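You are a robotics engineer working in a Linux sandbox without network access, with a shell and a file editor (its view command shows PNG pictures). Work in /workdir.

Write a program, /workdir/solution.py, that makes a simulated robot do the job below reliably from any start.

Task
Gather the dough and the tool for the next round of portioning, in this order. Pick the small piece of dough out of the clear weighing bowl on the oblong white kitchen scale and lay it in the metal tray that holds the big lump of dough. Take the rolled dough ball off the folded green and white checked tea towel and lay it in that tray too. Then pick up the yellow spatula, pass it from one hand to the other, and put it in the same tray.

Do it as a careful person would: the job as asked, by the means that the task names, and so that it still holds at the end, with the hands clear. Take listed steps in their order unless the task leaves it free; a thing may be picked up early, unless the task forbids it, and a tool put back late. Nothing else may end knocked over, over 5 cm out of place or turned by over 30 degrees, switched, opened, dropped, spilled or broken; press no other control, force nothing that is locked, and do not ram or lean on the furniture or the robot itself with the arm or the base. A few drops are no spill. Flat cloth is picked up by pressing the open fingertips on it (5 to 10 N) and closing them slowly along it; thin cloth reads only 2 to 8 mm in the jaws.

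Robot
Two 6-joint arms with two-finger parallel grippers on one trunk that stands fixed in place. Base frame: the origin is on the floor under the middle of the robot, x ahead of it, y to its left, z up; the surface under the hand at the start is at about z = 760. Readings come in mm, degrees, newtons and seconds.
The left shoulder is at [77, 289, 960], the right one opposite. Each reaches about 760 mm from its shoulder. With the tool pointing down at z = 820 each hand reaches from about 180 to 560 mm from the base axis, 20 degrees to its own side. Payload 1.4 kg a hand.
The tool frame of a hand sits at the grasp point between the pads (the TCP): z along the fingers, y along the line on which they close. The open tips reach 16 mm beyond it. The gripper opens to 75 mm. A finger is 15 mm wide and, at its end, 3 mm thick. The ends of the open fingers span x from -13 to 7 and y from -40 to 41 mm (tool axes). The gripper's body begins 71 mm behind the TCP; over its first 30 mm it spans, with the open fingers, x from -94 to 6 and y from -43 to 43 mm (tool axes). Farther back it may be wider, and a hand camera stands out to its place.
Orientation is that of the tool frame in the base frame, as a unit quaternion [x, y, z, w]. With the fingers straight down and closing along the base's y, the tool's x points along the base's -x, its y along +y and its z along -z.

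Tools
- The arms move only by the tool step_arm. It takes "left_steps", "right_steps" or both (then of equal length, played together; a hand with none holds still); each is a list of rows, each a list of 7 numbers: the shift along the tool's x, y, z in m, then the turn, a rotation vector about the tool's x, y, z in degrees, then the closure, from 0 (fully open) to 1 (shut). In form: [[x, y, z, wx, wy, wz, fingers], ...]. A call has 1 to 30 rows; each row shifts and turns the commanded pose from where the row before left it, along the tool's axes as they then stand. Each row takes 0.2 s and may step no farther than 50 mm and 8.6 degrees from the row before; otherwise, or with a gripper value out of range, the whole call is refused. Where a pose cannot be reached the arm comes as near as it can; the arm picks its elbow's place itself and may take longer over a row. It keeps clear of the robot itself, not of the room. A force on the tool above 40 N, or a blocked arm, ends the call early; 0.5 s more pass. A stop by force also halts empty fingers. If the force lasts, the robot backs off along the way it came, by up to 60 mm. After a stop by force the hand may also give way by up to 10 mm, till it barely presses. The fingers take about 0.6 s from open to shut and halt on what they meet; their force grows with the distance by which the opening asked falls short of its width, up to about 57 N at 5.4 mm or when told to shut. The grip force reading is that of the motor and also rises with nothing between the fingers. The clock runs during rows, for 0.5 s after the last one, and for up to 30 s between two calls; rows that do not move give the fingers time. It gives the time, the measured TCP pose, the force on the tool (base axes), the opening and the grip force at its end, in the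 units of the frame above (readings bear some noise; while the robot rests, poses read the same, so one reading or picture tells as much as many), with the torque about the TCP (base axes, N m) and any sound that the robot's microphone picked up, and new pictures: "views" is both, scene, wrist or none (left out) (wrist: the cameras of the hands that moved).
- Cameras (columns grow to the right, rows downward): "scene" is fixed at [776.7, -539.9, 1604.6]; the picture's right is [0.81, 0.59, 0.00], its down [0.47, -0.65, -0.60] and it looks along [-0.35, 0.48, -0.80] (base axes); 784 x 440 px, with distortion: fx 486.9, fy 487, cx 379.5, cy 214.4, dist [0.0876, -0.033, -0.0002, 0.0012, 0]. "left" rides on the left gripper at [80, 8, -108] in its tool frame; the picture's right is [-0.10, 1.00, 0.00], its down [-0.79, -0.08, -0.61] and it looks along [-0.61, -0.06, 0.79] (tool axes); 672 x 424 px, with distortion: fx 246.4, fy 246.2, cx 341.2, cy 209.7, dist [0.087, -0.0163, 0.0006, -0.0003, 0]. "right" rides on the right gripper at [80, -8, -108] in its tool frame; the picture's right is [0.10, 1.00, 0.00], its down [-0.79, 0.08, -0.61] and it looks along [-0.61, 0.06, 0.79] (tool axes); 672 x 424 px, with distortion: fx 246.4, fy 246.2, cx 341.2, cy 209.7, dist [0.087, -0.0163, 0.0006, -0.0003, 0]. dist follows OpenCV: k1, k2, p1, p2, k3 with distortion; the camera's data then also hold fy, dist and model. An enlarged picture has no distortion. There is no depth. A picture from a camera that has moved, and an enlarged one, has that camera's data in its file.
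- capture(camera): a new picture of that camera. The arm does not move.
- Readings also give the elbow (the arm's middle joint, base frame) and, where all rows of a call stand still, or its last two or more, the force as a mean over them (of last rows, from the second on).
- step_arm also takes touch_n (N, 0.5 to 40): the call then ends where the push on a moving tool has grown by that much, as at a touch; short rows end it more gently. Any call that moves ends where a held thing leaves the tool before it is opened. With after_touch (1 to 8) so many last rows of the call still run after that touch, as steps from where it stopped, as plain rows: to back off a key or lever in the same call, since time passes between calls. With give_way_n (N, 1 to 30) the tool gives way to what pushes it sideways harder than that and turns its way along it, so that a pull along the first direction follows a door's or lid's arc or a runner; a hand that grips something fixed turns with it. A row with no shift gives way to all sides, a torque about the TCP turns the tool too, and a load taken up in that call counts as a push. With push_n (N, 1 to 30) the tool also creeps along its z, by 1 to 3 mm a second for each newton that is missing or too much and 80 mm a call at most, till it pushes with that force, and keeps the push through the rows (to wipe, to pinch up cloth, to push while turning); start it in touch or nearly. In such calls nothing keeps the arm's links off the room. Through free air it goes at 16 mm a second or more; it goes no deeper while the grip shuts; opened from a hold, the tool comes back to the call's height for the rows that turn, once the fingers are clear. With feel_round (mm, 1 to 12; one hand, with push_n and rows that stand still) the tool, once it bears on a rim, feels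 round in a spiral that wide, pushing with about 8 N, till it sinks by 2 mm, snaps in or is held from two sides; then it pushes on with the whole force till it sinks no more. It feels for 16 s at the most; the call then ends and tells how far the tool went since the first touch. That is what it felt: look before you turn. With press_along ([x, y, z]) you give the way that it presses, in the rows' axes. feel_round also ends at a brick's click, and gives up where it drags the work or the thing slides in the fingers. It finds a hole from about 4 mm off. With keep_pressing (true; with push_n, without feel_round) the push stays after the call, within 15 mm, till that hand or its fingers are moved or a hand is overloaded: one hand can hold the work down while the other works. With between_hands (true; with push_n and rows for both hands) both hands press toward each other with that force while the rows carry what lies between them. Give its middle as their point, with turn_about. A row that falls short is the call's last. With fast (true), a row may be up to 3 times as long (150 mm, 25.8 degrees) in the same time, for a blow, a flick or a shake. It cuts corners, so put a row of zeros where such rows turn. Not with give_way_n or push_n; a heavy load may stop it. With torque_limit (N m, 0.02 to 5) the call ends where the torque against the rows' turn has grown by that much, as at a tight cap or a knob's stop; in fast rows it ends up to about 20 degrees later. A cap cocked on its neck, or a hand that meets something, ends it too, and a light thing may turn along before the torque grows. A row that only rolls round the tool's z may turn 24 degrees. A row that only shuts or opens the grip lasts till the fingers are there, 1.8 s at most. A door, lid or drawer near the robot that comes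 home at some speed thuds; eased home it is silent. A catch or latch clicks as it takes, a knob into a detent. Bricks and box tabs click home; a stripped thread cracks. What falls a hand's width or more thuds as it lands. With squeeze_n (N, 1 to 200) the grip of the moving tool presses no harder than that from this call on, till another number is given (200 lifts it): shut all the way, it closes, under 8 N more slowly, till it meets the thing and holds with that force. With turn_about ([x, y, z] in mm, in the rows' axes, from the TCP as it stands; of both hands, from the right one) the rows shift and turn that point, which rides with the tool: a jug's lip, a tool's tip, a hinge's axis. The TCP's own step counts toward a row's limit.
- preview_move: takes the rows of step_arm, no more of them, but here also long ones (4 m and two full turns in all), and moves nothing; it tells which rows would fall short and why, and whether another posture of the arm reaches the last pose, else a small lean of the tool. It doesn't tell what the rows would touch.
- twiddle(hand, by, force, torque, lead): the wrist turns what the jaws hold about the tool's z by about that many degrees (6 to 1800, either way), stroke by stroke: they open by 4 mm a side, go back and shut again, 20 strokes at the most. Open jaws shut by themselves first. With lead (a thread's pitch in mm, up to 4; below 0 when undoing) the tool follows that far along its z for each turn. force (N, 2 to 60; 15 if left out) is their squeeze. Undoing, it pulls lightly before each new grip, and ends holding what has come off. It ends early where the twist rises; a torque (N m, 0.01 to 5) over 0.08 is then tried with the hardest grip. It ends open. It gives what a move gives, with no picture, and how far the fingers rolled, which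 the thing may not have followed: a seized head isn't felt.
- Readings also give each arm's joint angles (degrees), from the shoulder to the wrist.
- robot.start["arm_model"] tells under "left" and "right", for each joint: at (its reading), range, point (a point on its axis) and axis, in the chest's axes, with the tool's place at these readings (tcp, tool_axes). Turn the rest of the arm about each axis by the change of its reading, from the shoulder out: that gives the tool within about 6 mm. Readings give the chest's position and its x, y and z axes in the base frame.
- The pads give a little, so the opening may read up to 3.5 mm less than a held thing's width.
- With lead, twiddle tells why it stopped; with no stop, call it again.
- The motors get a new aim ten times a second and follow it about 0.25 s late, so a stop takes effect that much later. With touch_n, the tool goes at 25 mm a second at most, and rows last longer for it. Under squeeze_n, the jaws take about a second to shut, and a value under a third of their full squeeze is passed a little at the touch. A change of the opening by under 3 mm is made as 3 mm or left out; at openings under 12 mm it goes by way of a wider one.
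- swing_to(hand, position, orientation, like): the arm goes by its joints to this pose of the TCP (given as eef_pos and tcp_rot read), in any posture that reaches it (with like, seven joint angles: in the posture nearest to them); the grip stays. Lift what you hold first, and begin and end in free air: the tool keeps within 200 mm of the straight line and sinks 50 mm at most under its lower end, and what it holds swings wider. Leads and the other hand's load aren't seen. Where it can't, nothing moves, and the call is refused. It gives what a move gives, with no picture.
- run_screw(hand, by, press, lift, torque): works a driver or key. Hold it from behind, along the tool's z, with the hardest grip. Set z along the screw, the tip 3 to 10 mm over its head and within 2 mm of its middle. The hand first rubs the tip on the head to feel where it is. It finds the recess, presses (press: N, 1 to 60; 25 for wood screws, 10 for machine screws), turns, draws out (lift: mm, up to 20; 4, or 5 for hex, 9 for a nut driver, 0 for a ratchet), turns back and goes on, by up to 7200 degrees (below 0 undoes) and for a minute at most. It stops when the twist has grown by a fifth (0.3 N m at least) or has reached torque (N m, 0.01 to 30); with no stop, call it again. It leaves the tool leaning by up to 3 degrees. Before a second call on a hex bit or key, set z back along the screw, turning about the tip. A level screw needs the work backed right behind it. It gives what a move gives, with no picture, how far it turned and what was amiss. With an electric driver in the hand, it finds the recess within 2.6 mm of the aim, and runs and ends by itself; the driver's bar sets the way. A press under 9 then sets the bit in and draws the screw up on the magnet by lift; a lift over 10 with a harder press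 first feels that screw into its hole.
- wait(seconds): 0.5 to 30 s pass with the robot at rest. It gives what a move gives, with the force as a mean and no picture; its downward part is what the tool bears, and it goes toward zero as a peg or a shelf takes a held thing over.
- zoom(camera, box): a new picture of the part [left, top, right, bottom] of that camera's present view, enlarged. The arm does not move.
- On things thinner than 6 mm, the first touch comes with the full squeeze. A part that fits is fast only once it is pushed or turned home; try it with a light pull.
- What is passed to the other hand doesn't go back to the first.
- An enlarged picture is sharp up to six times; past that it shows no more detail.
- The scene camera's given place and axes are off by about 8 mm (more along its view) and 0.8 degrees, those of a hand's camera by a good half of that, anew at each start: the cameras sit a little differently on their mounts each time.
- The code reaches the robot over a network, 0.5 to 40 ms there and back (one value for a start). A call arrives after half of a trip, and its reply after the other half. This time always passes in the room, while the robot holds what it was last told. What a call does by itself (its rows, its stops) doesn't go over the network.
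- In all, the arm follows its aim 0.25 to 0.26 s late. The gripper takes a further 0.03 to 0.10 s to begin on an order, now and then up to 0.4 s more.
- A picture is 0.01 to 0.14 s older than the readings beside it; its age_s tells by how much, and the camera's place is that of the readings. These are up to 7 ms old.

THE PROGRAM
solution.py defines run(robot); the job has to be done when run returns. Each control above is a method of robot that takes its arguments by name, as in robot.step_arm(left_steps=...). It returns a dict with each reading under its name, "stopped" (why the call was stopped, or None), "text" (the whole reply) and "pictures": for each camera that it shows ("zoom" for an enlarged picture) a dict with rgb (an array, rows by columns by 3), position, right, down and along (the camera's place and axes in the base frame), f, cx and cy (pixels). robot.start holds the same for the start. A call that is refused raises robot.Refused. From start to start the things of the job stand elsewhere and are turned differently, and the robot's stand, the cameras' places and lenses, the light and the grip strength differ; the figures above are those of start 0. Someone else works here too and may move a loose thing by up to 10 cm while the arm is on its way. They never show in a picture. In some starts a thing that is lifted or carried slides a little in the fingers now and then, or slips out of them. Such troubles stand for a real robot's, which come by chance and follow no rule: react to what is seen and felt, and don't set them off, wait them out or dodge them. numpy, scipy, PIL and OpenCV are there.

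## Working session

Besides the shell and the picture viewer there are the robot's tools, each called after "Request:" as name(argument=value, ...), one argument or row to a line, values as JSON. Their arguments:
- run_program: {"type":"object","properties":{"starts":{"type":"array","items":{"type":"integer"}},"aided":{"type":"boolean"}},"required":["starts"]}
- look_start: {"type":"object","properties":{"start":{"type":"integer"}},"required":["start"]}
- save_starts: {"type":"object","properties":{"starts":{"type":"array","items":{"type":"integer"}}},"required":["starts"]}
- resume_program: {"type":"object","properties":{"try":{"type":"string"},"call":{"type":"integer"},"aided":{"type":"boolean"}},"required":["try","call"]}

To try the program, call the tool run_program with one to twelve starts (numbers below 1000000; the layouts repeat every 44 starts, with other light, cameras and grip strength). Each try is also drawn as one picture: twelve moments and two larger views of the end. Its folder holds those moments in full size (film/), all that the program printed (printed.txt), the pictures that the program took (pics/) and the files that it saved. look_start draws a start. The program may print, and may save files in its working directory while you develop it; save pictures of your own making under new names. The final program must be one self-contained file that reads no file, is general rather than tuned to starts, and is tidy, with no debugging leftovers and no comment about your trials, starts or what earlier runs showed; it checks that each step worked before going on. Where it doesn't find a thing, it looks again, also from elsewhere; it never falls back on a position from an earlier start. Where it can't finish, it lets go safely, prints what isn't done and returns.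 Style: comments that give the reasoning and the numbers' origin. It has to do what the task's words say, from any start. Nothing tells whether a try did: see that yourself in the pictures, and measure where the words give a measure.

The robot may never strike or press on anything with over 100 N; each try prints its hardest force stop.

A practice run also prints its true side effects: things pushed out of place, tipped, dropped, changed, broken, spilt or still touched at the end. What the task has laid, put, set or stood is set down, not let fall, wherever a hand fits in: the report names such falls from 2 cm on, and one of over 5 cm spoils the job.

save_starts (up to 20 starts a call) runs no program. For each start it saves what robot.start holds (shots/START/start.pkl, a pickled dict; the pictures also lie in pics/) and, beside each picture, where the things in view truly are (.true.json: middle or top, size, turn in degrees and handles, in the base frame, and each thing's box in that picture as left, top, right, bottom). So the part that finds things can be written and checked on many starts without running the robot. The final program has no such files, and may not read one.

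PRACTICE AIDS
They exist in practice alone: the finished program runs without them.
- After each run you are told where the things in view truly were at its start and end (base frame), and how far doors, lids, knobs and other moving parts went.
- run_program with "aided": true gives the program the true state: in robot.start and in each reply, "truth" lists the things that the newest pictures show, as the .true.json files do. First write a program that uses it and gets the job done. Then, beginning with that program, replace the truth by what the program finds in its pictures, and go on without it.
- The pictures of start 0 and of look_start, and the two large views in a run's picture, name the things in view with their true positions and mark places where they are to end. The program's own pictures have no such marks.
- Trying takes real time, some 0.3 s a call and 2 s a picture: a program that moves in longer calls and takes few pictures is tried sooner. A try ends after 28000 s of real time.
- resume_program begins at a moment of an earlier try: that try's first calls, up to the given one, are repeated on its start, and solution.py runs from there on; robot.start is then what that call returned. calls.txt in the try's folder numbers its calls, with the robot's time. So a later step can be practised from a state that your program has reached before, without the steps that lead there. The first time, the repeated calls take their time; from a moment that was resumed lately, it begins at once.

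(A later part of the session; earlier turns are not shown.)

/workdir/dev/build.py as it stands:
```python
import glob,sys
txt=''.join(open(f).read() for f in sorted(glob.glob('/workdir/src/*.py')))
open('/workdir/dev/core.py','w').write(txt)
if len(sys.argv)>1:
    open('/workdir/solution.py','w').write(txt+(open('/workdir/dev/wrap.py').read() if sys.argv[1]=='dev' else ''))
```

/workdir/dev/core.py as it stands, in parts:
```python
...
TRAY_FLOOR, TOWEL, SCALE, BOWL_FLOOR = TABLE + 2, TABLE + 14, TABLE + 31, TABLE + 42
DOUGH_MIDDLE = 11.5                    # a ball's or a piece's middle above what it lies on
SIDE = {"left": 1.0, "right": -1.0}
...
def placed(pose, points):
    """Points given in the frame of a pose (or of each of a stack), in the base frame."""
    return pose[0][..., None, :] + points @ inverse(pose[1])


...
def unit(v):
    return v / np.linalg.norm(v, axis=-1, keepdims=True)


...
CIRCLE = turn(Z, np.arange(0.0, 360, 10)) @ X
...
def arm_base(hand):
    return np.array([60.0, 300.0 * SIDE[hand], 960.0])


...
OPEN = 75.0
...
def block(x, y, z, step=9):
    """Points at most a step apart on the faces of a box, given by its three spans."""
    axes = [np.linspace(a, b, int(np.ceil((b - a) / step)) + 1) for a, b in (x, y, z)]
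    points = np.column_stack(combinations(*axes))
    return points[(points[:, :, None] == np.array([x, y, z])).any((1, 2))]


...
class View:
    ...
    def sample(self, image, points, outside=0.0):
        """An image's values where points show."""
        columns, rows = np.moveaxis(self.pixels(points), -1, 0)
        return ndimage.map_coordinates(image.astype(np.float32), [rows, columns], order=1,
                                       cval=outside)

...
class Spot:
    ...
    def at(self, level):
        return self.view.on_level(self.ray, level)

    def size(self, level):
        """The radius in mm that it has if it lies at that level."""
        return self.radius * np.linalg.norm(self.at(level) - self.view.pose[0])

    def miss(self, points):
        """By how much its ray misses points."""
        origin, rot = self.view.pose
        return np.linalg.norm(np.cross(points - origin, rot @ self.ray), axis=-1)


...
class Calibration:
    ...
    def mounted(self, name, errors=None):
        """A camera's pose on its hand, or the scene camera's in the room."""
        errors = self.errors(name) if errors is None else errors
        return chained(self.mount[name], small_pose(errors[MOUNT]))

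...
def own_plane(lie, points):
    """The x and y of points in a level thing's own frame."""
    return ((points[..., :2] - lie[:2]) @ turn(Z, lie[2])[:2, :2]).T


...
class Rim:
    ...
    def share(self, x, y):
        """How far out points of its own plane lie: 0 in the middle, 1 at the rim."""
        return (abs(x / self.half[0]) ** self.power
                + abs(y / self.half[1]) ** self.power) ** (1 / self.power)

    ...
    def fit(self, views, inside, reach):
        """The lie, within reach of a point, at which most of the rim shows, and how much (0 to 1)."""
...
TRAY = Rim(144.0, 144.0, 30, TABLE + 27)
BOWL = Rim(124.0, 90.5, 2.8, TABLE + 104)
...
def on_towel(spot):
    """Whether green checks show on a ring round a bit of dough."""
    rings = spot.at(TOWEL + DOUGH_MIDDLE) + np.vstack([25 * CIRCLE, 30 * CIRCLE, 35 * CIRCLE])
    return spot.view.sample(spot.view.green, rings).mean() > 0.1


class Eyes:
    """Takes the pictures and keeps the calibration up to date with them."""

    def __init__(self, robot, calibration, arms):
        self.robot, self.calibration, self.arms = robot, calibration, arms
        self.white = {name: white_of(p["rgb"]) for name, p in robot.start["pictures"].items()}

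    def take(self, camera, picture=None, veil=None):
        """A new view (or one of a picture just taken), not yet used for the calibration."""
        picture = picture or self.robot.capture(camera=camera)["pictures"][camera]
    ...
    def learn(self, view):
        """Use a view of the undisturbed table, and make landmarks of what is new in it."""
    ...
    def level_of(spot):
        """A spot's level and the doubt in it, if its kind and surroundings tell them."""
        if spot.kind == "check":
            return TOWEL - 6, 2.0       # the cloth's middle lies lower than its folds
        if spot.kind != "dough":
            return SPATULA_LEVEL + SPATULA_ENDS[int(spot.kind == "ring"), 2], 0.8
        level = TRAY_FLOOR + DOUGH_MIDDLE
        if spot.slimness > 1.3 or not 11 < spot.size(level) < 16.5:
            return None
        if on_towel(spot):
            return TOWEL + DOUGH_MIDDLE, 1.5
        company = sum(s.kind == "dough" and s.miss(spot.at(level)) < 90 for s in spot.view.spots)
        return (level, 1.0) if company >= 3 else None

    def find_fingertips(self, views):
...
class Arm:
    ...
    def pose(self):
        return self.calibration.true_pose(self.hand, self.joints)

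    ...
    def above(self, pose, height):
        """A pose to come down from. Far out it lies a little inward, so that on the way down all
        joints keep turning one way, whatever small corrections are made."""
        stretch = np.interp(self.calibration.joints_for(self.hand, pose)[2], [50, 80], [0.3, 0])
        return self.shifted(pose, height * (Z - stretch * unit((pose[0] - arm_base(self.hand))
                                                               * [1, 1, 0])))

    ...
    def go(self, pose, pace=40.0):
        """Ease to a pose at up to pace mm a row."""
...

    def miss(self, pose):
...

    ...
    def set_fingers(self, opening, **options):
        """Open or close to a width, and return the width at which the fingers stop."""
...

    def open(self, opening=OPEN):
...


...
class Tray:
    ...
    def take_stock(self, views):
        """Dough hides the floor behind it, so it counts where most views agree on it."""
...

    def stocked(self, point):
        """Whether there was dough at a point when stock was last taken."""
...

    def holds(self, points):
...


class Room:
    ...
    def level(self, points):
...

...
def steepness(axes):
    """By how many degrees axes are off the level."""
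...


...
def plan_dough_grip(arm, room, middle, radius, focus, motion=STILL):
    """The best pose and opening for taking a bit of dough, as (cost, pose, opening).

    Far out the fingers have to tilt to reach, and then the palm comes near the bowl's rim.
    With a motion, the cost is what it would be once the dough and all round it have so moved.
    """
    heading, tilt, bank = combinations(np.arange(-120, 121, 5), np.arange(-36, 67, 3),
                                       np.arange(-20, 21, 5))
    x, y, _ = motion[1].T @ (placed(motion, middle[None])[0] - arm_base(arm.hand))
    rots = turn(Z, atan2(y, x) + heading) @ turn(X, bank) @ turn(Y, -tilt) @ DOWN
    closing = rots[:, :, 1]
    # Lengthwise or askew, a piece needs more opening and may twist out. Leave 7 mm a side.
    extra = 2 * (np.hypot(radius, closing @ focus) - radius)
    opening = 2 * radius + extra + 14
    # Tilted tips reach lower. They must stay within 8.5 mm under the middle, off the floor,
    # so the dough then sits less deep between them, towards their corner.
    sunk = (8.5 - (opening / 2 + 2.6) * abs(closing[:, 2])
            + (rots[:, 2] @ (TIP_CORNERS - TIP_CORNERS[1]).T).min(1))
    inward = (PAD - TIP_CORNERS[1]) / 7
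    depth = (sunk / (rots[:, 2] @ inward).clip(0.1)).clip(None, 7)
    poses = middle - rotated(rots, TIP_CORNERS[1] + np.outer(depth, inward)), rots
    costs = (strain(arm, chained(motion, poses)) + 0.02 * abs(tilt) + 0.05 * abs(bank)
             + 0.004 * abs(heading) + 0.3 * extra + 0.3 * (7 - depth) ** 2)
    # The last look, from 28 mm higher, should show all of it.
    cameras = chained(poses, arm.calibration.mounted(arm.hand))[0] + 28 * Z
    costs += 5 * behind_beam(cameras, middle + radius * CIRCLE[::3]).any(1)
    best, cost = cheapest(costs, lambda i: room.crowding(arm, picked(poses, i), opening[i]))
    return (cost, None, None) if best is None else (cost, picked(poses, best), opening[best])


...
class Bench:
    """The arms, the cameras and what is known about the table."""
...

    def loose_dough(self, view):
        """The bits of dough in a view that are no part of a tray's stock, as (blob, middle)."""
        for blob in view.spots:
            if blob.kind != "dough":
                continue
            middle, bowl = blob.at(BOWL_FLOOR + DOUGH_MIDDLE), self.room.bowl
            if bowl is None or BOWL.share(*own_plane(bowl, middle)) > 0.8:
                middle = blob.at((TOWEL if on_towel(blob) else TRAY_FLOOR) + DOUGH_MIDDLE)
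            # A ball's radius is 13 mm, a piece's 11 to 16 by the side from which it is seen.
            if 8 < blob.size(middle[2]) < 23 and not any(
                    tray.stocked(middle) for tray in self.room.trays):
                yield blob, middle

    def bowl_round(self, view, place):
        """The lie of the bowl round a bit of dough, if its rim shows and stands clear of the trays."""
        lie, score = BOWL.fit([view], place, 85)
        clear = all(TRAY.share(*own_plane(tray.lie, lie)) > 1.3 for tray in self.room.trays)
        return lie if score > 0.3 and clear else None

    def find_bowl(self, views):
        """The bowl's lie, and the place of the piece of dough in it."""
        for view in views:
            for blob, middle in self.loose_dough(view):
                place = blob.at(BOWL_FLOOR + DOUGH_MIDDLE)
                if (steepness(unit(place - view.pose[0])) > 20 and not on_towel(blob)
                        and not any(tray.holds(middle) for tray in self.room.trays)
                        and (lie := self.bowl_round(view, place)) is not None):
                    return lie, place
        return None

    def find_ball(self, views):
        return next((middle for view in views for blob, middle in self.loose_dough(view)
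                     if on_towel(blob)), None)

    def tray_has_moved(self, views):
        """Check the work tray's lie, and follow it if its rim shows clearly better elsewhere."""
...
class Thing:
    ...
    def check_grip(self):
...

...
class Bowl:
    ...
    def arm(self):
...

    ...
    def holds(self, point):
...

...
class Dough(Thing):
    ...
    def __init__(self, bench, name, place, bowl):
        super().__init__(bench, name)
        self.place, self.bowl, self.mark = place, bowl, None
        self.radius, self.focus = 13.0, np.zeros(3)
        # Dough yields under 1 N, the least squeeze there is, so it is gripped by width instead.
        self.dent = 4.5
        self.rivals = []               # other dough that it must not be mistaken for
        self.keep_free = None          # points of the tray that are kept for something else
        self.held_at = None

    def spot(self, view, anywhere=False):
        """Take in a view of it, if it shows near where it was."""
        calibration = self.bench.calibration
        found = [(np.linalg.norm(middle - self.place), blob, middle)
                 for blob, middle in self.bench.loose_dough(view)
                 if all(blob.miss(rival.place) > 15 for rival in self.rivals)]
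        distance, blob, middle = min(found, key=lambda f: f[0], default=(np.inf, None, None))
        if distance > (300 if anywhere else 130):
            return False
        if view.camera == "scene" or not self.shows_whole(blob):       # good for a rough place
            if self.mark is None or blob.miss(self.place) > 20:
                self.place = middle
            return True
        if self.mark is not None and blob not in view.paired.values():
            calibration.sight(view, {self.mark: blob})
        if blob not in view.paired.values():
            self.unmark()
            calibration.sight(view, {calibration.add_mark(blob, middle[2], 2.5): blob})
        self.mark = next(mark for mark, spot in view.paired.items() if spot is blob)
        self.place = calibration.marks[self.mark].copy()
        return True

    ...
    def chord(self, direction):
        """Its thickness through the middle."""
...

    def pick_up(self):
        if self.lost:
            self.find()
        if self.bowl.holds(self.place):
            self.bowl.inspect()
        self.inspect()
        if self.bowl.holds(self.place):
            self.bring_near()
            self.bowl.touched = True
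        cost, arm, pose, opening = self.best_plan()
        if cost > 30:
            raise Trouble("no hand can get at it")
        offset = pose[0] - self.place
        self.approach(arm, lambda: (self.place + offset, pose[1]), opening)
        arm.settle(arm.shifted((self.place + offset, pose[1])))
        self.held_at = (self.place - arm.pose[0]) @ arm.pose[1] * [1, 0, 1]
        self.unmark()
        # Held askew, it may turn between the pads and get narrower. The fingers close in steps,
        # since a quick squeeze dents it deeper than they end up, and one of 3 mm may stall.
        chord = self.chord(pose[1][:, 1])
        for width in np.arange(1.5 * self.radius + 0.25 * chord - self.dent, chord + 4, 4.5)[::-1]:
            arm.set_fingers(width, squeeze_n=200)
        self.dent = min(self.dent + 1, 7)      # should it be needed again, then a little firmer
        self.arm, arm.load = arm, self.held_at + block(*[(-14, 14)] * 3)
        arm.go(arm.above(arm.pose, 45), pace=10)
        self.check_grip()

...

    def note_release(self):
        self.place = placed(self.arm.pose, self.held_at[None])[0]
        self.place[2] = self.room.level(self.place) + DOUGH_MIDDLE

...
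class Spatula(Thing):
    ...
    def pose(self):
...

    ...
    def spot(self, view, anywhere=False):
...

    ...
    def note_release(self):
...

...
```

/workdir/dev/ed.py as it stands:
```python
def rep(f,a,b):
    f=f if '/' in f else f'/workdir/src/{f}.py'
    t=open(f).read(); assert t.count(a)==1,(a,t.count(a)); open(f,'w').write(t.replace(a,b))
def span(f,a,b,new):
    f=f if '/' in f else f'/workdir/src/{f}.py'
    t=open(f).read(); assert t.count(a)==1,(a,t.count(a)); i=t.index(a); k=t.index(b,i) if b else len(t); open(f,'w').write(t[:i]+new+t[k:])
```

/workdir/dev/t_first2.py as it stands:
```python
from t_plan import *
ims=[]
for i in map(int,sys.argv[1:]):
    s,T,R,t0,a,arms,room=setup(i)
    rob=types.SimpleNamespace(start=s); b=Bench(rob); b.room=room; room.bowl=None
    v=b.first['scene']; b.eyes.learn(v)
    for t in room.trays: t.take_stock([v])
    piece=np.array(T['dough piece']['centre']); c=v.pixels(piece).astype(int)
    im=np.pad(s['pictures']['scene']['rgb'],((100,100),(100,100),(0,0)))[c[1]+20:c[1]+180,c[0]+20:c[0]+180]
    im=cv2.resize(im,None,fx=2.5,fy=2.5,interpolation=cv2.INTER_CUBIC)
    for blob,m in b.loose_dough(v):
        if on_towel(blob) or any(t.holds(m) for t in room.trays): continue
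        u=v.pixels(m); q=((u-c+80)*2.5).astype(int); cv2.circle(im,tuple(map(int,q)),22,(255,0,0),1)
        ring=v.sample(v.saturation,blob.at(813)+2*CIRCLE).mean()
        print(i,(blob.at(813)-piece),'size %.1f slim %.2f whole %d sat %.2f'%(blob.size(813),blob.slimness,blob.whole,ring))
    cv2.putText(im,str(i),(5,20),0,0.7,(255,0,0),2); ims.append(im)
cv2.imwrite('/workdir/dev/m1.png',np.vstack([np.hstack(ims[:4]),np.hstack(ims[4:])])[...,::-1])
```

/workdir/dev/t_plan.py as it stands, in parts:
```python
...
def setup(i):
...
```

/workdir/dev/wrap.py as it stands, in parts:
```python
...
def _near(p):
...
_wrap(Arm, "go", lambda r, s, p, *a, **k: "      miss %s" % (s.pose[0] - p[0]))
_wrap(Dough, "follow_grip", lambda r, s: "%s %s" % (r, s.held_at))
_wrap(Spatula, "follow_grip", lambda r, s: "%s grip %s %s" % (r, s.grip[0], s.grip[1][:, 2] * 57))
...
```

```bash
cd /workdir/dev; cp -r ../src ../src_bak2; cat > e1.py <<'EOF'
from ed import *
span('h_bench','    def loose_dough(self, view):','    def find_ball(','''    def loose_dough(self, view):
        """The bits of dough within reach that are no part of a tray's stock, as (blob, middle)."""
        for blob in view.spots:
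            if blob.kind != "dough":
                continue
            middle, bowl = blob.at(BOWL_FLOOR + DOUGH_MIDDLE), self.room.bowl
            reach = min(np.linalg.norm((middle - arm_base(hand))[:2]) for hand in SIDE)
            if bowl is None or BOWL.share(*own_plane(bowl, middle)) > 0.8:
                middle = blob.at((TOWEL if on_towel(blob) else TRAY_FLOOR) + DOUGH_MIDDLE)
            # A ball's radius is 13 mm, a piece's 11 to 16, and the bowl's rim may hide half of it.
            if reach < 740 and 7 < blob.size(middle[2]) < 23 and not any(
                    tray.stocked(middle) for tray in self.room.trays):
                yield blob, middle

    def bowl_round(self, view, place):
        """The lie of a bowl round a place, and its rim's score if it stands clear of the trays."""
        lie, score = BOWL.fit([view], place, 85)
        return lie, score * all(TRAY.share(*own_plane(tray.lie, lie)) > 1.3
                                for tray in self.room.trays)

    def find_bowl(self, views):
        """The bowl's lie, and the place of the piece that lies alone in it."""
        for view in views:
            found = []
            for blob, middle in self.loose_dough(view):
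                place = blob.at(BOWL_FLOOR + DOUGH_MIDDLE)
                if (steepness(unit(place - view.pose[0])) > 20 and not on_towel(blob)
                        and not in_company(blob) and not self.tray.holds(middle)):
                    found.append((*self.bowl_round(view, place), place))
            lie, score, place = max(found, key=lambda f: f[1], default=(None, 0, None))
            if score > 0.3:            # the clear rim scores from 0.33 to 0.73
                return lie, place
        return None

''')
rep('e_eyes','''class Eyes:
''','''def in_company(spot):
    """Whether a bit of dough is one of several, as are the balls in their tray."""
    place = spot.at(TRAY_FLOOR + DOUGH_MIDDLE)
    return sum(s.kind == "dough" and s.miss(place) < 90 for s in spot.view.spots) >= 3


class Eyes:
''')
rep('e_eyes','''        company = sum(s.kind == "dough" and s.miss(spot.at(level)) < 90 for s in spot.view.spots)
        return (level, 1.0) if company >= 3 else None
''','''        return (level, 1.0) if in_company(spot) else None
''')
rep('g_plan','''    # Tilted tips reach lower. They must stay within 8.5 mm under the middle, off the floor,
    # so the dough then sits less deep between them, towards their corner.
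    sunk = (8.5 - (opening / 2 + 2.6) * abs(closing[:, 2])
''','''    # The tips must stay off the floor, or they drag: at most 8.5 mm under the middle, 6.5 on
    # cloth. Tilted tips reach lower, so the dough then sits less deep, towards their corner.
    sunk = ((6.5 if room.level(middle) == TOWEL else 8.5) - (opening / 2 + 2.6) * abs(closing[:, 2])
''')
span('i_job','        # Held askew, it may turn between','    def note_release(self):\n        self.place = placed','''        self.close_on(arm, self.chord(pose[1][:, 1]))
        self.origin, self.arm, arm.load = self.place, arm, self.held_at + block(*[(-14, 14)] * 3)
        arm.go(arm.above(arm.pose, 45), pace=10)
        self.check_grip()

    def close_on(self, arm, chord):
        """Close the fingers till they dent it a little. Held askew, it may turn and get narrower.

        They close in steps, since a quick squeeze dents it deeper than they end up.
        """
        width = 1.5 * self.radius + 0.25 * chord - self.dent
        for step in np.arange(width, chord + 4, 4.5)[::-1]:
            arm.set_fingers(step, squeeze_n=200)
        if arm.opening > width + 0.35:         # stalled: they have lost touch with it on the rebound
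            arm.set_fingers(arm.opening - 3)
        arm.closure = 1 - arm.opening / OPEN   # or the rest of the way is later made as 3 mm
        self.dent = min(self.dent + 1, 7)      # should it be needed again, then a little firmer

    def follow_grip(self):
        """Whether the hand's camera shows it between the fingertips; notes where it has slid to."""
        view = self.bench.eyes.take(self.arm.hand)
        view.pose = self.bench.calibration.mounted(self.arm.hand)
        # Only a disc little larger than itself is looked at, since other dough may lie behind it.
        across = unit(np.cross(Y, self.held_at - view.pose[0]))
        disc = np.vstack([np.outer(CIRCLE[:, 0], radius * across) + radius * CIRCLE * Y
                          for radius in 17 * np.sqrt(np.linspace(0.05, 0.95, 10))])
        for _ in range(2):
            dough = view.sample(view.dough, self.held_at + disc)
            if dough.mean() > 0.3:
                self.held_at = self.held_at + dough @ disc / dough.sum() * [1, 0, 1]
        return view.sample(view.dough, self.held_at + 5 * CIRCLE).mean() > 0.6

''')
rep('i_job','''        self.place, self.bowl, self.mark = place, bowl, None
''','''        self.place, self.bowl, self.mark = place, bowl, None
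        self.origin = place            # where it was last picked up
''')
rep('i_job','''        """Take in a view of it, if it shows near where it was."""
        calibration = self.bench.calibration
        found = [(np.linalg.norm(middle - self.place), blob, middle)
''','''        """Take in a view of it, if it shows near where it was, or near the way that it has come."""
        calibration = self.bench.calibration
        way = np.linspace(self.place, self.origin, 20 if anywhere else 1)
        found = [(np.linalg.norm(middle - way, axis=1).min(), blob, middle)
''')
EOF
python e1.py && cd .. && python dev/build.py dev && cat dev/replay.py | head -60
```

```text
"""replay(run, hook): run the run's own solution.py on its recorded replies; hook(n, name, kwargs, reply, G) after each call"""
import pickle, sys, numpy as np, io, contextlib
class Done(BaseException): pass
def replay(run, hook=None, upto=10**9, src=None):
    rec=pickle.load(open(f'/workdir/runs/{run}/rec.pkl','rb'))
    txt=open(src or f'/workdir/runs/{run}/solution.py').read().split('# ======== development only')[0]
    G={'__name__':'sol'}; exec(compile(txt,'sol','exec'),G)
    init=G['Bench'].__init__
    def bi(s,robot): G['B']=s; init(s,robot)
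    G['Bench'].__init__=bi
    di=G['Dough'].__init__
    def dd(s,*a,**k): G.setdefault('D',[]).append(s); di(s,*a,**k)
    G['Dough'].__init__=dd
    class R:
        Refused=type('Refused',(Exception,),{}); start=rec[0][2]; n=0
        def __getattr__(s,name):
            def call(**k):
                if hook: hook(s.n,rec,G)      # state after call n
                s.n+=1
                if s.n>upto or s.n>=len(rec): raise Done
                assert rec[s.n][0]==name,(s.n,name,rec[s.n][0])
                return rec[s.n][2]
            return call
    try: G['run'](R())
    except Done: pass
    return G,rec
def truth(rec,n,name,near=None):
    for i in range(n,-1,-1):
        ts=[t for t in rec[i][2].get('truth') or [] if t['name']==name and 'centre' in t]
        if near is not None: ts=[t for t in ts if np.linalg.norm(np.array(t['centre'])-near)<40]
        if ts: return ts[0],i
    return None,None
```

```bash
cd /workdir/dev; cat > e1.py <<'EOF'
from ed import *
rep('i_job','''        if arm.opening > width + 0.35:         # stalled: they have lost touch with it on the rebound
''','''        if arm.opening > width + 0.35:         # fingers that stall short of their aim go slack
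''')
rep('/workdir/dev/wrap.py','''"%s %s" % (r, s.held_at))''','''"%s %s %s" % (r, s.held_at, _near(placed(s.arm.pose, s.held_at[None])[0])))''')
open('t_first2.py','w').write('''from t_plan import *
import os
from multiprocessing import Pool
def one(i):
    s,T,R,t0,a,arms,room=setup(i)
    rob=types.SimpleNamespace(start=s); b=Bench(rob); b.room=room; room.bowl=None
    v=b.first['scene']; b.eyes.learn(v)
    for t in room.trays: t.take_stock([v])
    b.tray=room.trays[0]
    piece=np.array(T['dough piece']['centre']); ball=np.array(T['dough ball']['centre'])
    f=b.find_bowl([v]); g=b.find_ball([v])
    return '%d %s %s'%(i,'-' if f is None else '%.0f'%np.linalg.norm(f[1]-piece),'-' if g is None else '%.0f'%np.linalg.norm(g-ball))
if __name__=='__main__':
    with Pool(2) as p:
        for r in p.imap(one,sorted(map(int,os.listdir('/workdir/shots')))): print(r,end=' | ')
''')
EOF
python e1.py && cd .. && python dev/build.py dev && python dev/build.py && cat dev/t_plan.py | head -40; cd dev; time python t_first2.py | fold -w 200
```

```text
import sys; sys.path.insert(0,'/workdir/dev')
from core import *
import pickle,types,time
from truecam import things,truecam,world
np.set_printoptions(precision=0,suppress=True,linewidth=190)
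def setup(i):
    s=pickle.load(open(f'/workdir/shots/{i}/start.pkl','rb')); T=things(i); R,t0,a=world(i); cal=Calibration(s); rob=types.SimpleNamespace(start=s)
    for h in SIDE: cal.state[cal.PARTS[h]][GIVE]=-USUAL_GIVE
    arms={h:Arm(rob,cal,h) for h in SIDE}; p=truecam(i); v=View('scene',None,p,white_of(p['rgb']))
    room=Room(); w=lambda x,y,yaw: np.r_[(R@[x,y,0]+t0)[:2],yaw+a]
    room.trays=[Tray(w(608,-81,4),[v]),Tray(w(566,226,3),[v])]; room.bowl=room.scale=w(622,-379,36)
    room.checks=np.array([R@[355+x,-205+y,0]+t0 for x in range(-55,56,22) for y in range(-55,56,22)]); room.redraw()
    return s,T,R,t0,a,arms,room
def describe(h,pose):
    q=inverse_kinematics(h,pose); return np.r_[90-steepness(pose[1][:,2]),steepness(pose[1][:,1]),q[4:]]
if __name__=='__main__':
  for i in (list(map(int,sys.argv[1:])) or range(40)):
    s,T,R,t0,a,arms,room=setup(i); t=time.time(); o=[]
    for n,ax in (('dough piece',R@[cos(36),sin(36),0]*12),('dough ball',np.zeros(3))):
        c=np.array(T[n]['centre']); P=[(*plan_dough_grip(arms[h],room,c,ax),h) for h in SIDE]; cost,pose,op,h=min(P,key=lambda p:p[0])
        held=(c-pose[0])@pose[1]; pc,pp=plan_dough_place(arms[h],room,room.trays[0],held,None)
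        o+=[h[0],round(np.linalg.norm((c-arm_base(h))[:2])),'c%.1f'%cost,'crowd %.1f'%room.crowding(pose,op),describe(h,pose),'z%.0f'%held[2],'place %.1f'%pc,'|']
    print(i,*o,round(time.time()-t,1),flush=True)
0 6 9 | 1 12 8 | 2 15 22 | 3 10 17 | 4 17 16 | 5 10 9 | 6 30 23 | 7 12 11 | 8 26 23 | 9 10 12 | 10 17 18 | 11 16 15 | 12 10 9 | 13 11 13 | 14 11 8 | 15 11 19 | 16 10 16 | 17 8 11 | 18 27 25 | 19 7 4 |
 20 13 10 | 21 14 17 | 22 13 12 | 23 23 18 | 24 11 7 | 25 3 13 | 26 4 10 | 27 16 14 | 28 12 9 | 29 8 13 | 30 29 26 | 31 7 2 | 32 8 9 | 33 8 10 | 34 17 20 | 35 5 9 | 36 15 27 | 37 4 5 | 38 2 5 | 39 21 
16 | 440 19 17 | 485 20 17 | 530 16 19 | 575 11 8 | 620 13 12 | 665 8 17 | 710 9 9 | 755 14 13 | 800 11 7 | 845 8 11 | 890 28 27 | 935 27 30 | 980 21 19 | 1025 11 13 | 1070 12 11 | 1115 5 6 | 1160 4 6
 | 1205 14 16 | 1250 10 11 | 1295 13 12 | 1340 11 12 | 1385 23 26 | 1430 4 5 | 1475 9 15 | 1520 15 10 | 1565 10 10 | 1610 11 12 | 1655 25 30 | 1700 16 15 | 1745 12 12 | 1790 26 31 | 1835 18 11 | 1880 
2 4 | 1925 19 19 | 1970 13 9 | 2015 10 12 | 2060 12 13 | 2105 5 9 | 2150 10 12 | 2195 14 15 | 
real	1m18.892s
user	2m30.008s
sys	0m3.141s
```

Request:
run_program(
  starts=[186,255,76,28,60,21,14,48],
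  aided=true,
)

```text
start 186: the program ran to its end; ended at 328 s after 150 calls; force stops 0; side effects: none; picture: runs/031_start186/film.png
truly, at the start (base frame, mm): dough piece middle [693.0, -286.0, 812.0]; work tray top [658.0, -31.0, 763.0], turned -86.0 degrees; dough ball middle [430.0, -180.0, 786.0]; spatula middle [331.0, 38.0, 763.0], turned 165.0 degrees; work tray middle [658.0, -31.0, 774.0], turned -86.0 degrees; folded tea towel middle [405.0, -155.0, 768.0], turned -90.0 degrees; scale zero button middle [582.0, -279.0, 787.0], slid to -0.0 (shut 0.0, open 2.0); dough ball middle [564.0, 197.0, 773.0]; scale power button middle [654.0, -227.0, 787.0], slid to -0.0 (shut 0.0, open 2.0); dough ball middle [624.0, 147.0, 774.0]; dough ball middle [612.0, 194.0, 774.0]; dough piece middle [667.0, -47.0, 773.0]; dough piece middle [651.0, 29.0, 770.0]; kitchen scale middle [654.0, -304.0, 780.0], turned -144.0 degrees; dough piece middle [687.0, -76.0, 771.0]; weighing bowl middle [672.0, -329.0, 833.0], turned -144.0 degrees
truly, at the end (base frame, mm): dough piece middle [648.0, -123.0, 771.0]; work tray top [658.0, -31.0, 763.0], turned -86.0 degrees; dough ball middle [619.0, -78.0, 773.0]; spatula middle [572.0, -36.0, 766.0], turned 93.0 degrees; work tray middle [658.0, -31.0, 774.0], turned -86.0 degrees; folded tea towel middle [405.0, -156.0, 768.0], turned -90.0 degrees
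truly, parts that move: scale zero button slides from 0 (shut) to 2 (open) mm: -0 at the start, -0 to -0 on the way, -0 at the end; scale power button slides from 0 (shut) to 2 (open) mm: -0 at the start, -0 to -0 on the way, -0 at the end; round scale tare button slides from 0 (shut) to 2 (open) mm: -0 at the start, -0 to -0 on the way, -0 at the end; round scale power button slides from 0 (shut) to 2 (open) mm: -0 at the start, -0 to -0 on the way, -0 at the end

start 255: the program ran to its end; ended at 329 s after 156 calls; force stops 0; side effects: none; picture: runs/031_start255/film.png
truly, at the start (base frame, mm): dough piece middle [693.0, -386.0, 812.0]; work tray top [658.0, -131.0, 763.0], turned -86.0 degrees; dough ball middle [430.0, -280.0, 786.0]; spatula middle [331.0, -48.0, 763.0], turned 169.0 degrees; work tray middle [658.0, -131.0, 774.0], turned -86.0 degrees; folded tea towel middle [405.0, -255.0, 768.0], turned -90.0 degrees; dough ball middle [564.0, 97.0, 773.0]; scale zero button middle [582.0, -379.0, 787.0], slid to -0.0 (shut 0.0, open 2.0); dough ball middle [612.0, 94.0, 774.0]; dough ball middle [611.0, 145.0, 772.0]; scale power button middle [653.0, -327.0, 787.0], slid to -0.0 (shut 0.0, open 2.0); dough ball middle [624.0, 47.0, 774.0]; dough ball middle [611.0, 189.0, 774.0]; tray of dough balls middle [616.0, 175.0, 774.0], turned -87.0 degrees; weighing bowl middle [672.0, -429.0, 833.0], turned -144.0 degrees; dough piece middle [667.0, -147.0, 773.0]
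truly, at the end (base frame, mm): dough piece middle [639.0, -218.0, 771.0]; work tray top [658.0, -131.0, 763.0], turned -86.0 degrees; dough ball middle [623.0, -171.0, 773.0]; spatula middle [573.0, -135.0, 766.0], turned 93.0 degrees; work tray middle [658.0, -131.0, 774.0], turned -86.0 degrees; folded tea towel middle [405.0, -254.0, 768.0], turned -90.0 degrees; scale zero button middle [582.0, -379.0, 787.0], slid to -0.0 (shut 0.0, open 2.0)
truly, parts that move: scale zero button slides from 0 (shut) to 2 (open) mm: -0 at the start, -0 to -0 on the way, -0 at the end; scale power button slides from 0 (shut) to 2 (open) mm: -0 at the start, -0 to -0 on the way, -0 at the end; round scale tare button slides from 0 (shut) to 2 (open) mm: -0 at the start, -0 to -0 on the way, -0 at the end; round scale power button slides from 0 (shut) to 2 (open) mm: -0 at the start, -0 to -0 on the way, -0 at the end

start 76: the program ran to its end; ended at 563 s after 253 calls; force stops 0; side effects: none; picture: runs/031_start76/film.png
truly, at the start (base frame, mm): dough piece middle [763.0, 218.0, 812.0]; work tray top [558.0, 373.0, 763.0], turned -41.0 degrees; dough ball middle [502.0, 106.0, 786.0]; spatula middle [247.0, 198.0, 763.0], turned 50.0 degrees; work tray middle [558.0, 373.0, 774.0], turned -41.0 degrees; dough ball middle [330.0, 468.0, 773.0]; dough ball middle [407.0, 474.0, 774.0]; dough ball middle [366.0, 499.0, 774.0]; dough ball middle [329.0, 535.0, 772.0]; dough ball middle [438.0, 510.0, 773.0]; dough ball middle [393.0, 532.0, 772.0]; dough piece middle [510.0, 410.0, 770.0]; dough ball middle [299.0, 566.0, 774.0]; tray of dough balls middle [311.0, 560.0, 774.0], turned -42.0 degrees; dough ball middle [361.0, 568.0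, 773.0]; folded tea towel middle [467.0, 106.0, 768.0], turned -45.0 degrees
truly, at the end (base frame, mm): dough piece middle [625.0, 305.0, 771.0]; work tray top [558.0, 372.0, 763.0], turned -41.0 degrees; dough ball middle [501.0, 287.0, 771.0]; spatula middle [503.0, 350.0, 766.0], turned -44.0 degrees; work tray middle [558.0, 372.0, 774.0], turned -41.0 degrees; dough ball middle [330.0, 468.0, 773.0]; dough ball middle [299.0, 566.0, 774.0]; dough ball middle [329.0, 535.0, 772.0]; dough ball middle [263.0, 603.0, 773.0]; tray of dough balls middle [311.0, 560.0, 774.0], turned -42.0 degrees; dough ball middle [366.0, 499.0, 774.0]; dough ball middle [224.0, 625.0, 774.0]; dough ball middle [318.0, 605.0, 773.0]; dough ball middle [361.0, 568.0, 773.0]; dough ball middle [285.0, 630.0, 772.0]; dough ball middle [393.0, 532.0, 772.0]
truly, parts that move: scale zero button slides from 0 (shut) to 2 (open) mm: -0 at the start, -0 to -0 on the way, -0 at the end; scale power button slides from 0 (shut) to 2 (open) mm: -0 at the start, -0 to -0 on the way, -0 at the end; round scale power button slides from 0 (shut) to 2 (open) mm: -0 at the start, -0 to -0 on the way, -0 at the end; round scale tare button slides from 0 (shut) to 2 (open) mm: -0 at the start, -0 to -0 on the way, -0 at the end
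the piece of dough: it isn't in the left hand any more
the piece of dough: it isn't in the left hand any more
the dough ball: it isn't in the left hand any more

start 28: the program ran to its end; ended at 325 s after 150 calls; force stops 0; side effects: none; picture: runs/031_start28/film.png
truly, at the start (base frame, mm): dough piece middle [643.0, -436.0, 812.0]; work tray top [608.0, -181.0, 763.0], turned -86.0 degrees; dough ball middle [380.0, -330.0, 786.0]; spatula middle [280.0, 13.0, 763.0], turned -144.0 degrees; work tray middle [608.0, -181.0, 774.0], turned -86.0 degrees; folded tea towel middle [355.0, -305.0, 768.0], turned -90.0 degrees; dough ball middle [514.0, 48.0, 773.0]; scale zero button middle [532.0, -428.0, 787.0], slid to -0.0 (shut 0.0, open 2.0); dough ball middle [561.0, 45.0, 774.0]; dough ball middle [561.0, 95.0, 772.0]; dough ball middle [574.0, -3.0, 774.0]; dough ball middle [561.0, 139.0, 774.0]; tray of dough balls middle [566.0, 126.0, 774.0], turned -87.0 degrees; scale power button middle [604.0, -377.0, 787.0], slid to -0.0 (shut 0.0, open 2.0); dough ball middle [604.0, 48.0, 772.0]; dough ball middle [562.0, 191.0, 773.0]
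truly, at the end (base frame, mm): dough piece middle [522.0, -270.0, 771.0]; work tray top [608.0, -181.0, 763.0], turned -86.0 degrees; dough ball middle [509.0, -216.0, 773.0]; spatula middle [556.0, -178.0, 766.0], turned 108.0 degrees; work tray middle [608.0, -181.0, 774.0], turned -86.0 degrees; folded tea towel middle [355.0, -305.0, 768.0], turned -90.0 degrees; scale zero button middle [532.0, -428.0, 787.0], slid to -0.0 (shut 0.0, open 2.0); weighing bowl middle [621.0, -476.0, 833.0], turned -144.0 degrees
truly, parts that move: scale zero button slides from 0 (shut) to 2 (open) mm: -0 at the start, -0 to -0 on the way, -0 at the end; scale power button slides from 0 (shut) to 2 (open) mm: -0 at the start, -0 to -0 on the way, -0 at the end; round scale tare button slides from 0 (shut) to 2 (open) mm: -0 at the start, -0 to -0 on the way, -0 at the end; round scale power button slides from 0 (shut) to 2 (open) mm: -0 at the start, -0 to -0 on the way, -0 at the end

start 60: the program ran to its end; ended at 283 s after 129 calls; force stops 0; side effects: none; picture: runs/031_start60/film.png
truly, at the start (base frame, mm): dough piece middle [253.0, -727.0, 812.0]; work tray top [408.0, -523.0, 763.0], turned -131.0 degrees; dough ball middle [141.0, -467.0, 786.0]; spatula middle [231.0, -135.0, 763.0], turned -89.0 degrees; work tray middle [408.0, -523.0, 774.0], turned -131.0 degrees; dough piece middle [403.0, -540.0, 773.0]; folded tea towel middle [141.0, -431.0, 768.0], turned -135.0 degrees; dough piece middle [445.0, -475.0, 770.0]; dough piece middle [397.0, -574.0, 771.0]; dough piece middle [422.0, -563.0, 772.0]; scale power button middle [266.0, -658.0, 787.0], slid to -0.0 (shut 0.0, open 2.0); scale zero button middle [180.0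, -644.0, 787.0], slid to -0.0 (shut 0.0, open 2.0); dough piece middle [412.0, -613.0, 770.0]; dough piece middle [434.0, -598.0, 771.0]; dough ball middle [510.0, -372.0, 774.0]; dough lump middle [516.0, -525.0, 780.0]
truly, at the end (base frame, mm): dough piece middle [411.0, -650.0, 771.0]; work tray top [409.0, -523.0, 763.0], turned -131.0 degrees; dough ball middle [353.0, -597.0, 773.0]; spatula middle [354.0, -456.0, 766.0], turned 46.0 degrees; work tray middle [409.0, -523.0, 774.0], turned -131.0 degrees; folded tea towel middle [142.0, -431.0, 768.0], turned -135.0 degrees; scale zero button middle [180.0, -644.0, 787.0], slid to -0.0 (shut 0.0, open 2.0); scale power button middle [266.0, -658.0, 787.0], slid to -0.0 (shut 0.0, open 2.0); dough piece middle [404.0, -540.0, 773.0]; dough piece middle [398.0, -575.0, 771.0]; dough piece middle [446.0, -475.0, 770.0]; dough piece middle [422.0, -564.0, 772.0]; weighing bowl middle [209.0, -739.0, 833.0], turned 172.0 degrees; dough piece middle [413.0, -613.0, 770.0]; kitchen scale middle [212.0, -713.0, 780.0], turned 171.0 degrees; dough piece middle [435.0, -598.0, 771.0]
truly, parts that move: scale power button slides from 0 (shut) to 2 (open) mm: -0 at the start, -0 to -0 on the way, -0 at the end; scale zero button slides from 0 (shut) to 2 (open) mm: -0 at the start, -0 to -0 on the way, -0 at the end; round scale tare button slides from 0 (shut) to 2 (open) mm: -0 at the start, -0 to -0 on the way, -0 at the end; round scale power button slides from 0 (shut) to 2 (open) mm: -0 at the start, -0 to -0 on the way, -0 at the end

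start 21: the program ran to its end; ended at 359 s after 161 calls; force stops 0; side effects: none; picture: runs/031_start21/film.png
truly, at the start (base frame, mm): dough piece middle [693.0, -336.0, 812.0]; work tray top [658.0, -81.0, 763.0], turned -86.0 degrees; dough ball middle [430.0, -230.0, 786.0]; spatula middle [296.0, 48.0, 763.0], turned 38.0 degrees; work tray middle [658.0, -81.0, 774.0], turned -86.0 degrees; folded tea towel middle [405.0, -205.0, 768.0], turned -90.0 degrees; scale zero button middle [582.0, -328.0, 787.0], slid to -0.0 (shut 0.0, open 2.0); dough ball middle [564.0, 148.0, 773.0]; scale power button middle [654.0, -277.0, 787.0], slid to -0.0 (shut 0.0, open 2.0); dough ball middle [611.0, 145.0, 774.0]; dough piece middle [667.0, -97.0, 773.0]; dough piece middle [651.0, -21.0, 770.0]; dough ball middle [624.0, 97.0, 774.0]; dough ball middle [611.0, 195.0, 772.0]
truly, at the end (base frame, mm): dough piece middle [641.0, -175.0, 771.0]; work tray top [658.0, -81.0, 763.0], turned -86.0 degrees; dough ball middle [618.0, -125.0, 773.0]; spatula middle [580.0, -72.0, 766.0], turned 79.0 degrees; work tray middle [658.0, -81.0, 774.0], turned -86.0 degrees; folded tea towel middle [405.0, -205.0, 768.0], turned -90.0 degrees
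truly, parts that move: scale zero button slides from 0 (shut) to 2 (open) mm: -0 at the start, -0 to -0 on the way, -0 at the end; scale power button slides from 0 (shut) to 2 (open) mm: -0 at the start, -0 to -0 on the way, -0 at the end; round scale tare button slides from 0 (shut) to 2 (open) mm: -0 at the start, -0 to -0 on the way, -0 at the end; round scale power button slides from 0 (shut) to 2 (open) mm: -0 at the start, -0 to -0 on the way, -0 at the end

start 14: the program ran to its end; ended at 394 s after 178 calls; force stops 0; side effects: none; picture: runs/031_start14/film.png
truly, at the start (base frame, mm): dough piece middle [693.0, -286.0, 812.0]; work tray top [658.0, -31.0, 763.0], turned -86.0 degrees; dough ball middle [430.0, -180.0, 786.0]; spatula middle [236.0, 45.0, 763.0], turned -44.0 degrees; work tray middle [658.0, -31.0, 774.0], turned -86.0 degrees; folded tea towel middle [405.0, -155.0, 768.0], turned -90.0 degrees; scale zero button middle [582.0, -279.0, 787.0], slid to -0.0 (shut 0.0, open 2.0); dough ball middle [564.0, 197.0, 773.0]; scale power button middle [654.0, -227.0, 787.0], slid to -0.0 (shut 0.0, open 2.0); dough ball middle [612.0, 194.0, 774.0]; dough ball middle [624.0, 147.0, 774.0]; dough ball middle [611.0, 245.0, 772.0]; weighing bowl middle [672.0, -329.0, 833.0], turned -144.0 degrees; kitchen scale middle [654.0, -304.0, 780.0], turned -144.0 degrees; dough ball middle [611.0, 289.0, 774.0]; tray of dough balls middle [616.0, 275.0, 774.0], turned -87.0 degrees
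truly, at the end (base frame, mm): dough piece middle [650.0, -114.0, 771.0]; work tray top [658.0, -31.0, 763.0], turned -86.0 degrees; dough ball middle [628.0, -16.0, 773.0]; spatula middle [573.0, -33.0, 766.0], turned -87.0 degrees; work tray middle [658.0, -31.0, 774.0], turned -86.0 degrees; folded tea towel middle [405.0, -155.0, 768.0], turned -90.0 degrees
truly, parts that move: scale zero button slides from 0 (shut) to 2 (open) mm: -0 at the start, -0 to -0 on the way, -0 at the end; scale power button slides from 0 (shut) to 2 (open) mm: -0 at the start, -0 to -0 on the way, -0 at the end; round scale power button slides from 0 (shut) to 2 (open) mm: -0 at the start, -0 to -0 on the way, -0 at the end; round scale tare button slides from 0 (shut) to 2 (open) mm: -0 at the start, -0 to -0 on the way, -0 at the end

start 48: the program ran to its end; ended at 333 s after 152 calls; force stops 0; side effects: none; picture: runs/031_start48/film.png
truly, at the start (base frame, mm): dough piece middle [693.0, -336.0, 812.0]; work tray top [658.0, -81.0, 763.0], turned -86.0 degrees; dough ball middle [430.0, -230.0, 786.0]; spatula middle [326.0, 31.0, 763.0], turned 159.0 degrees; work tray middle [658.0, -81.0, 774.0], turned -86.0 degrees; folded tea towel middle [405.0, -205.0, 768.0], turned -90.0 degrees; dough ball middle [564.0, 148.0, 773.0]; scale zero button middle [582.0, -328.0, 787.0], slid to -0.0 (shut 0.0, open 2.0); dough ball middle [611.0, 145.0, 774.0]; dough ball middle [624.0, 97.0, 774.0]; dough ball middle [611.0, 195.0, 772.0]; scale power button middle [654.0, -277.0, 787.0], slid to -0.0 (shut 0.0, open 2.0); dough ball middle [611.0, 239.0, 774.0]; tray of dough balls middle [616.0, 226.0, 774.0], turned -87.0 degrees; dough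 piece middle [651.0, -21.0, 770.0]; dough piece middle [667.0, -97.0, 773.0]
truly, at the end (base frame, mm): dough piece middle [659.0, -165.0, 771.0]; work tray top [658.0, -81.0, 763.0], turned -86.0 degrees; dough ball middle [619.0, -123.0, 773.0]; spatula middle [581.0, -71.0, 766.0], turned 76.0 degrees; work tray middle [658.0, -81.0, 774.0], turned -86.0 degrees; folded tea towel middle [405.0, -205.0, 768.0], turned -90.0 degrees; scale zero button middle [582.0, -328.0, 787.0], slid to -0.0 (shut 0.0, open 2.0)
truly, parts that move: scale zero button slides from 0 (shut) to 2 (open) mm: -0 at the start, -0 to -0 on the way, -0 at the end; scale power button slides from 0 (shut) to 2 (open) mm: -0 at the start, -0 to -0 on the way, -0 at the end; round scale tare button slides from 0 (shut) to 2 (open) mm: -0 at the start, -0 to -0 on the way, -0 at the end; round scale power button slides from 0 (shut) to 2 (open) mm: -0 at the start, -0 to -0 on the way, -0 at the end
```

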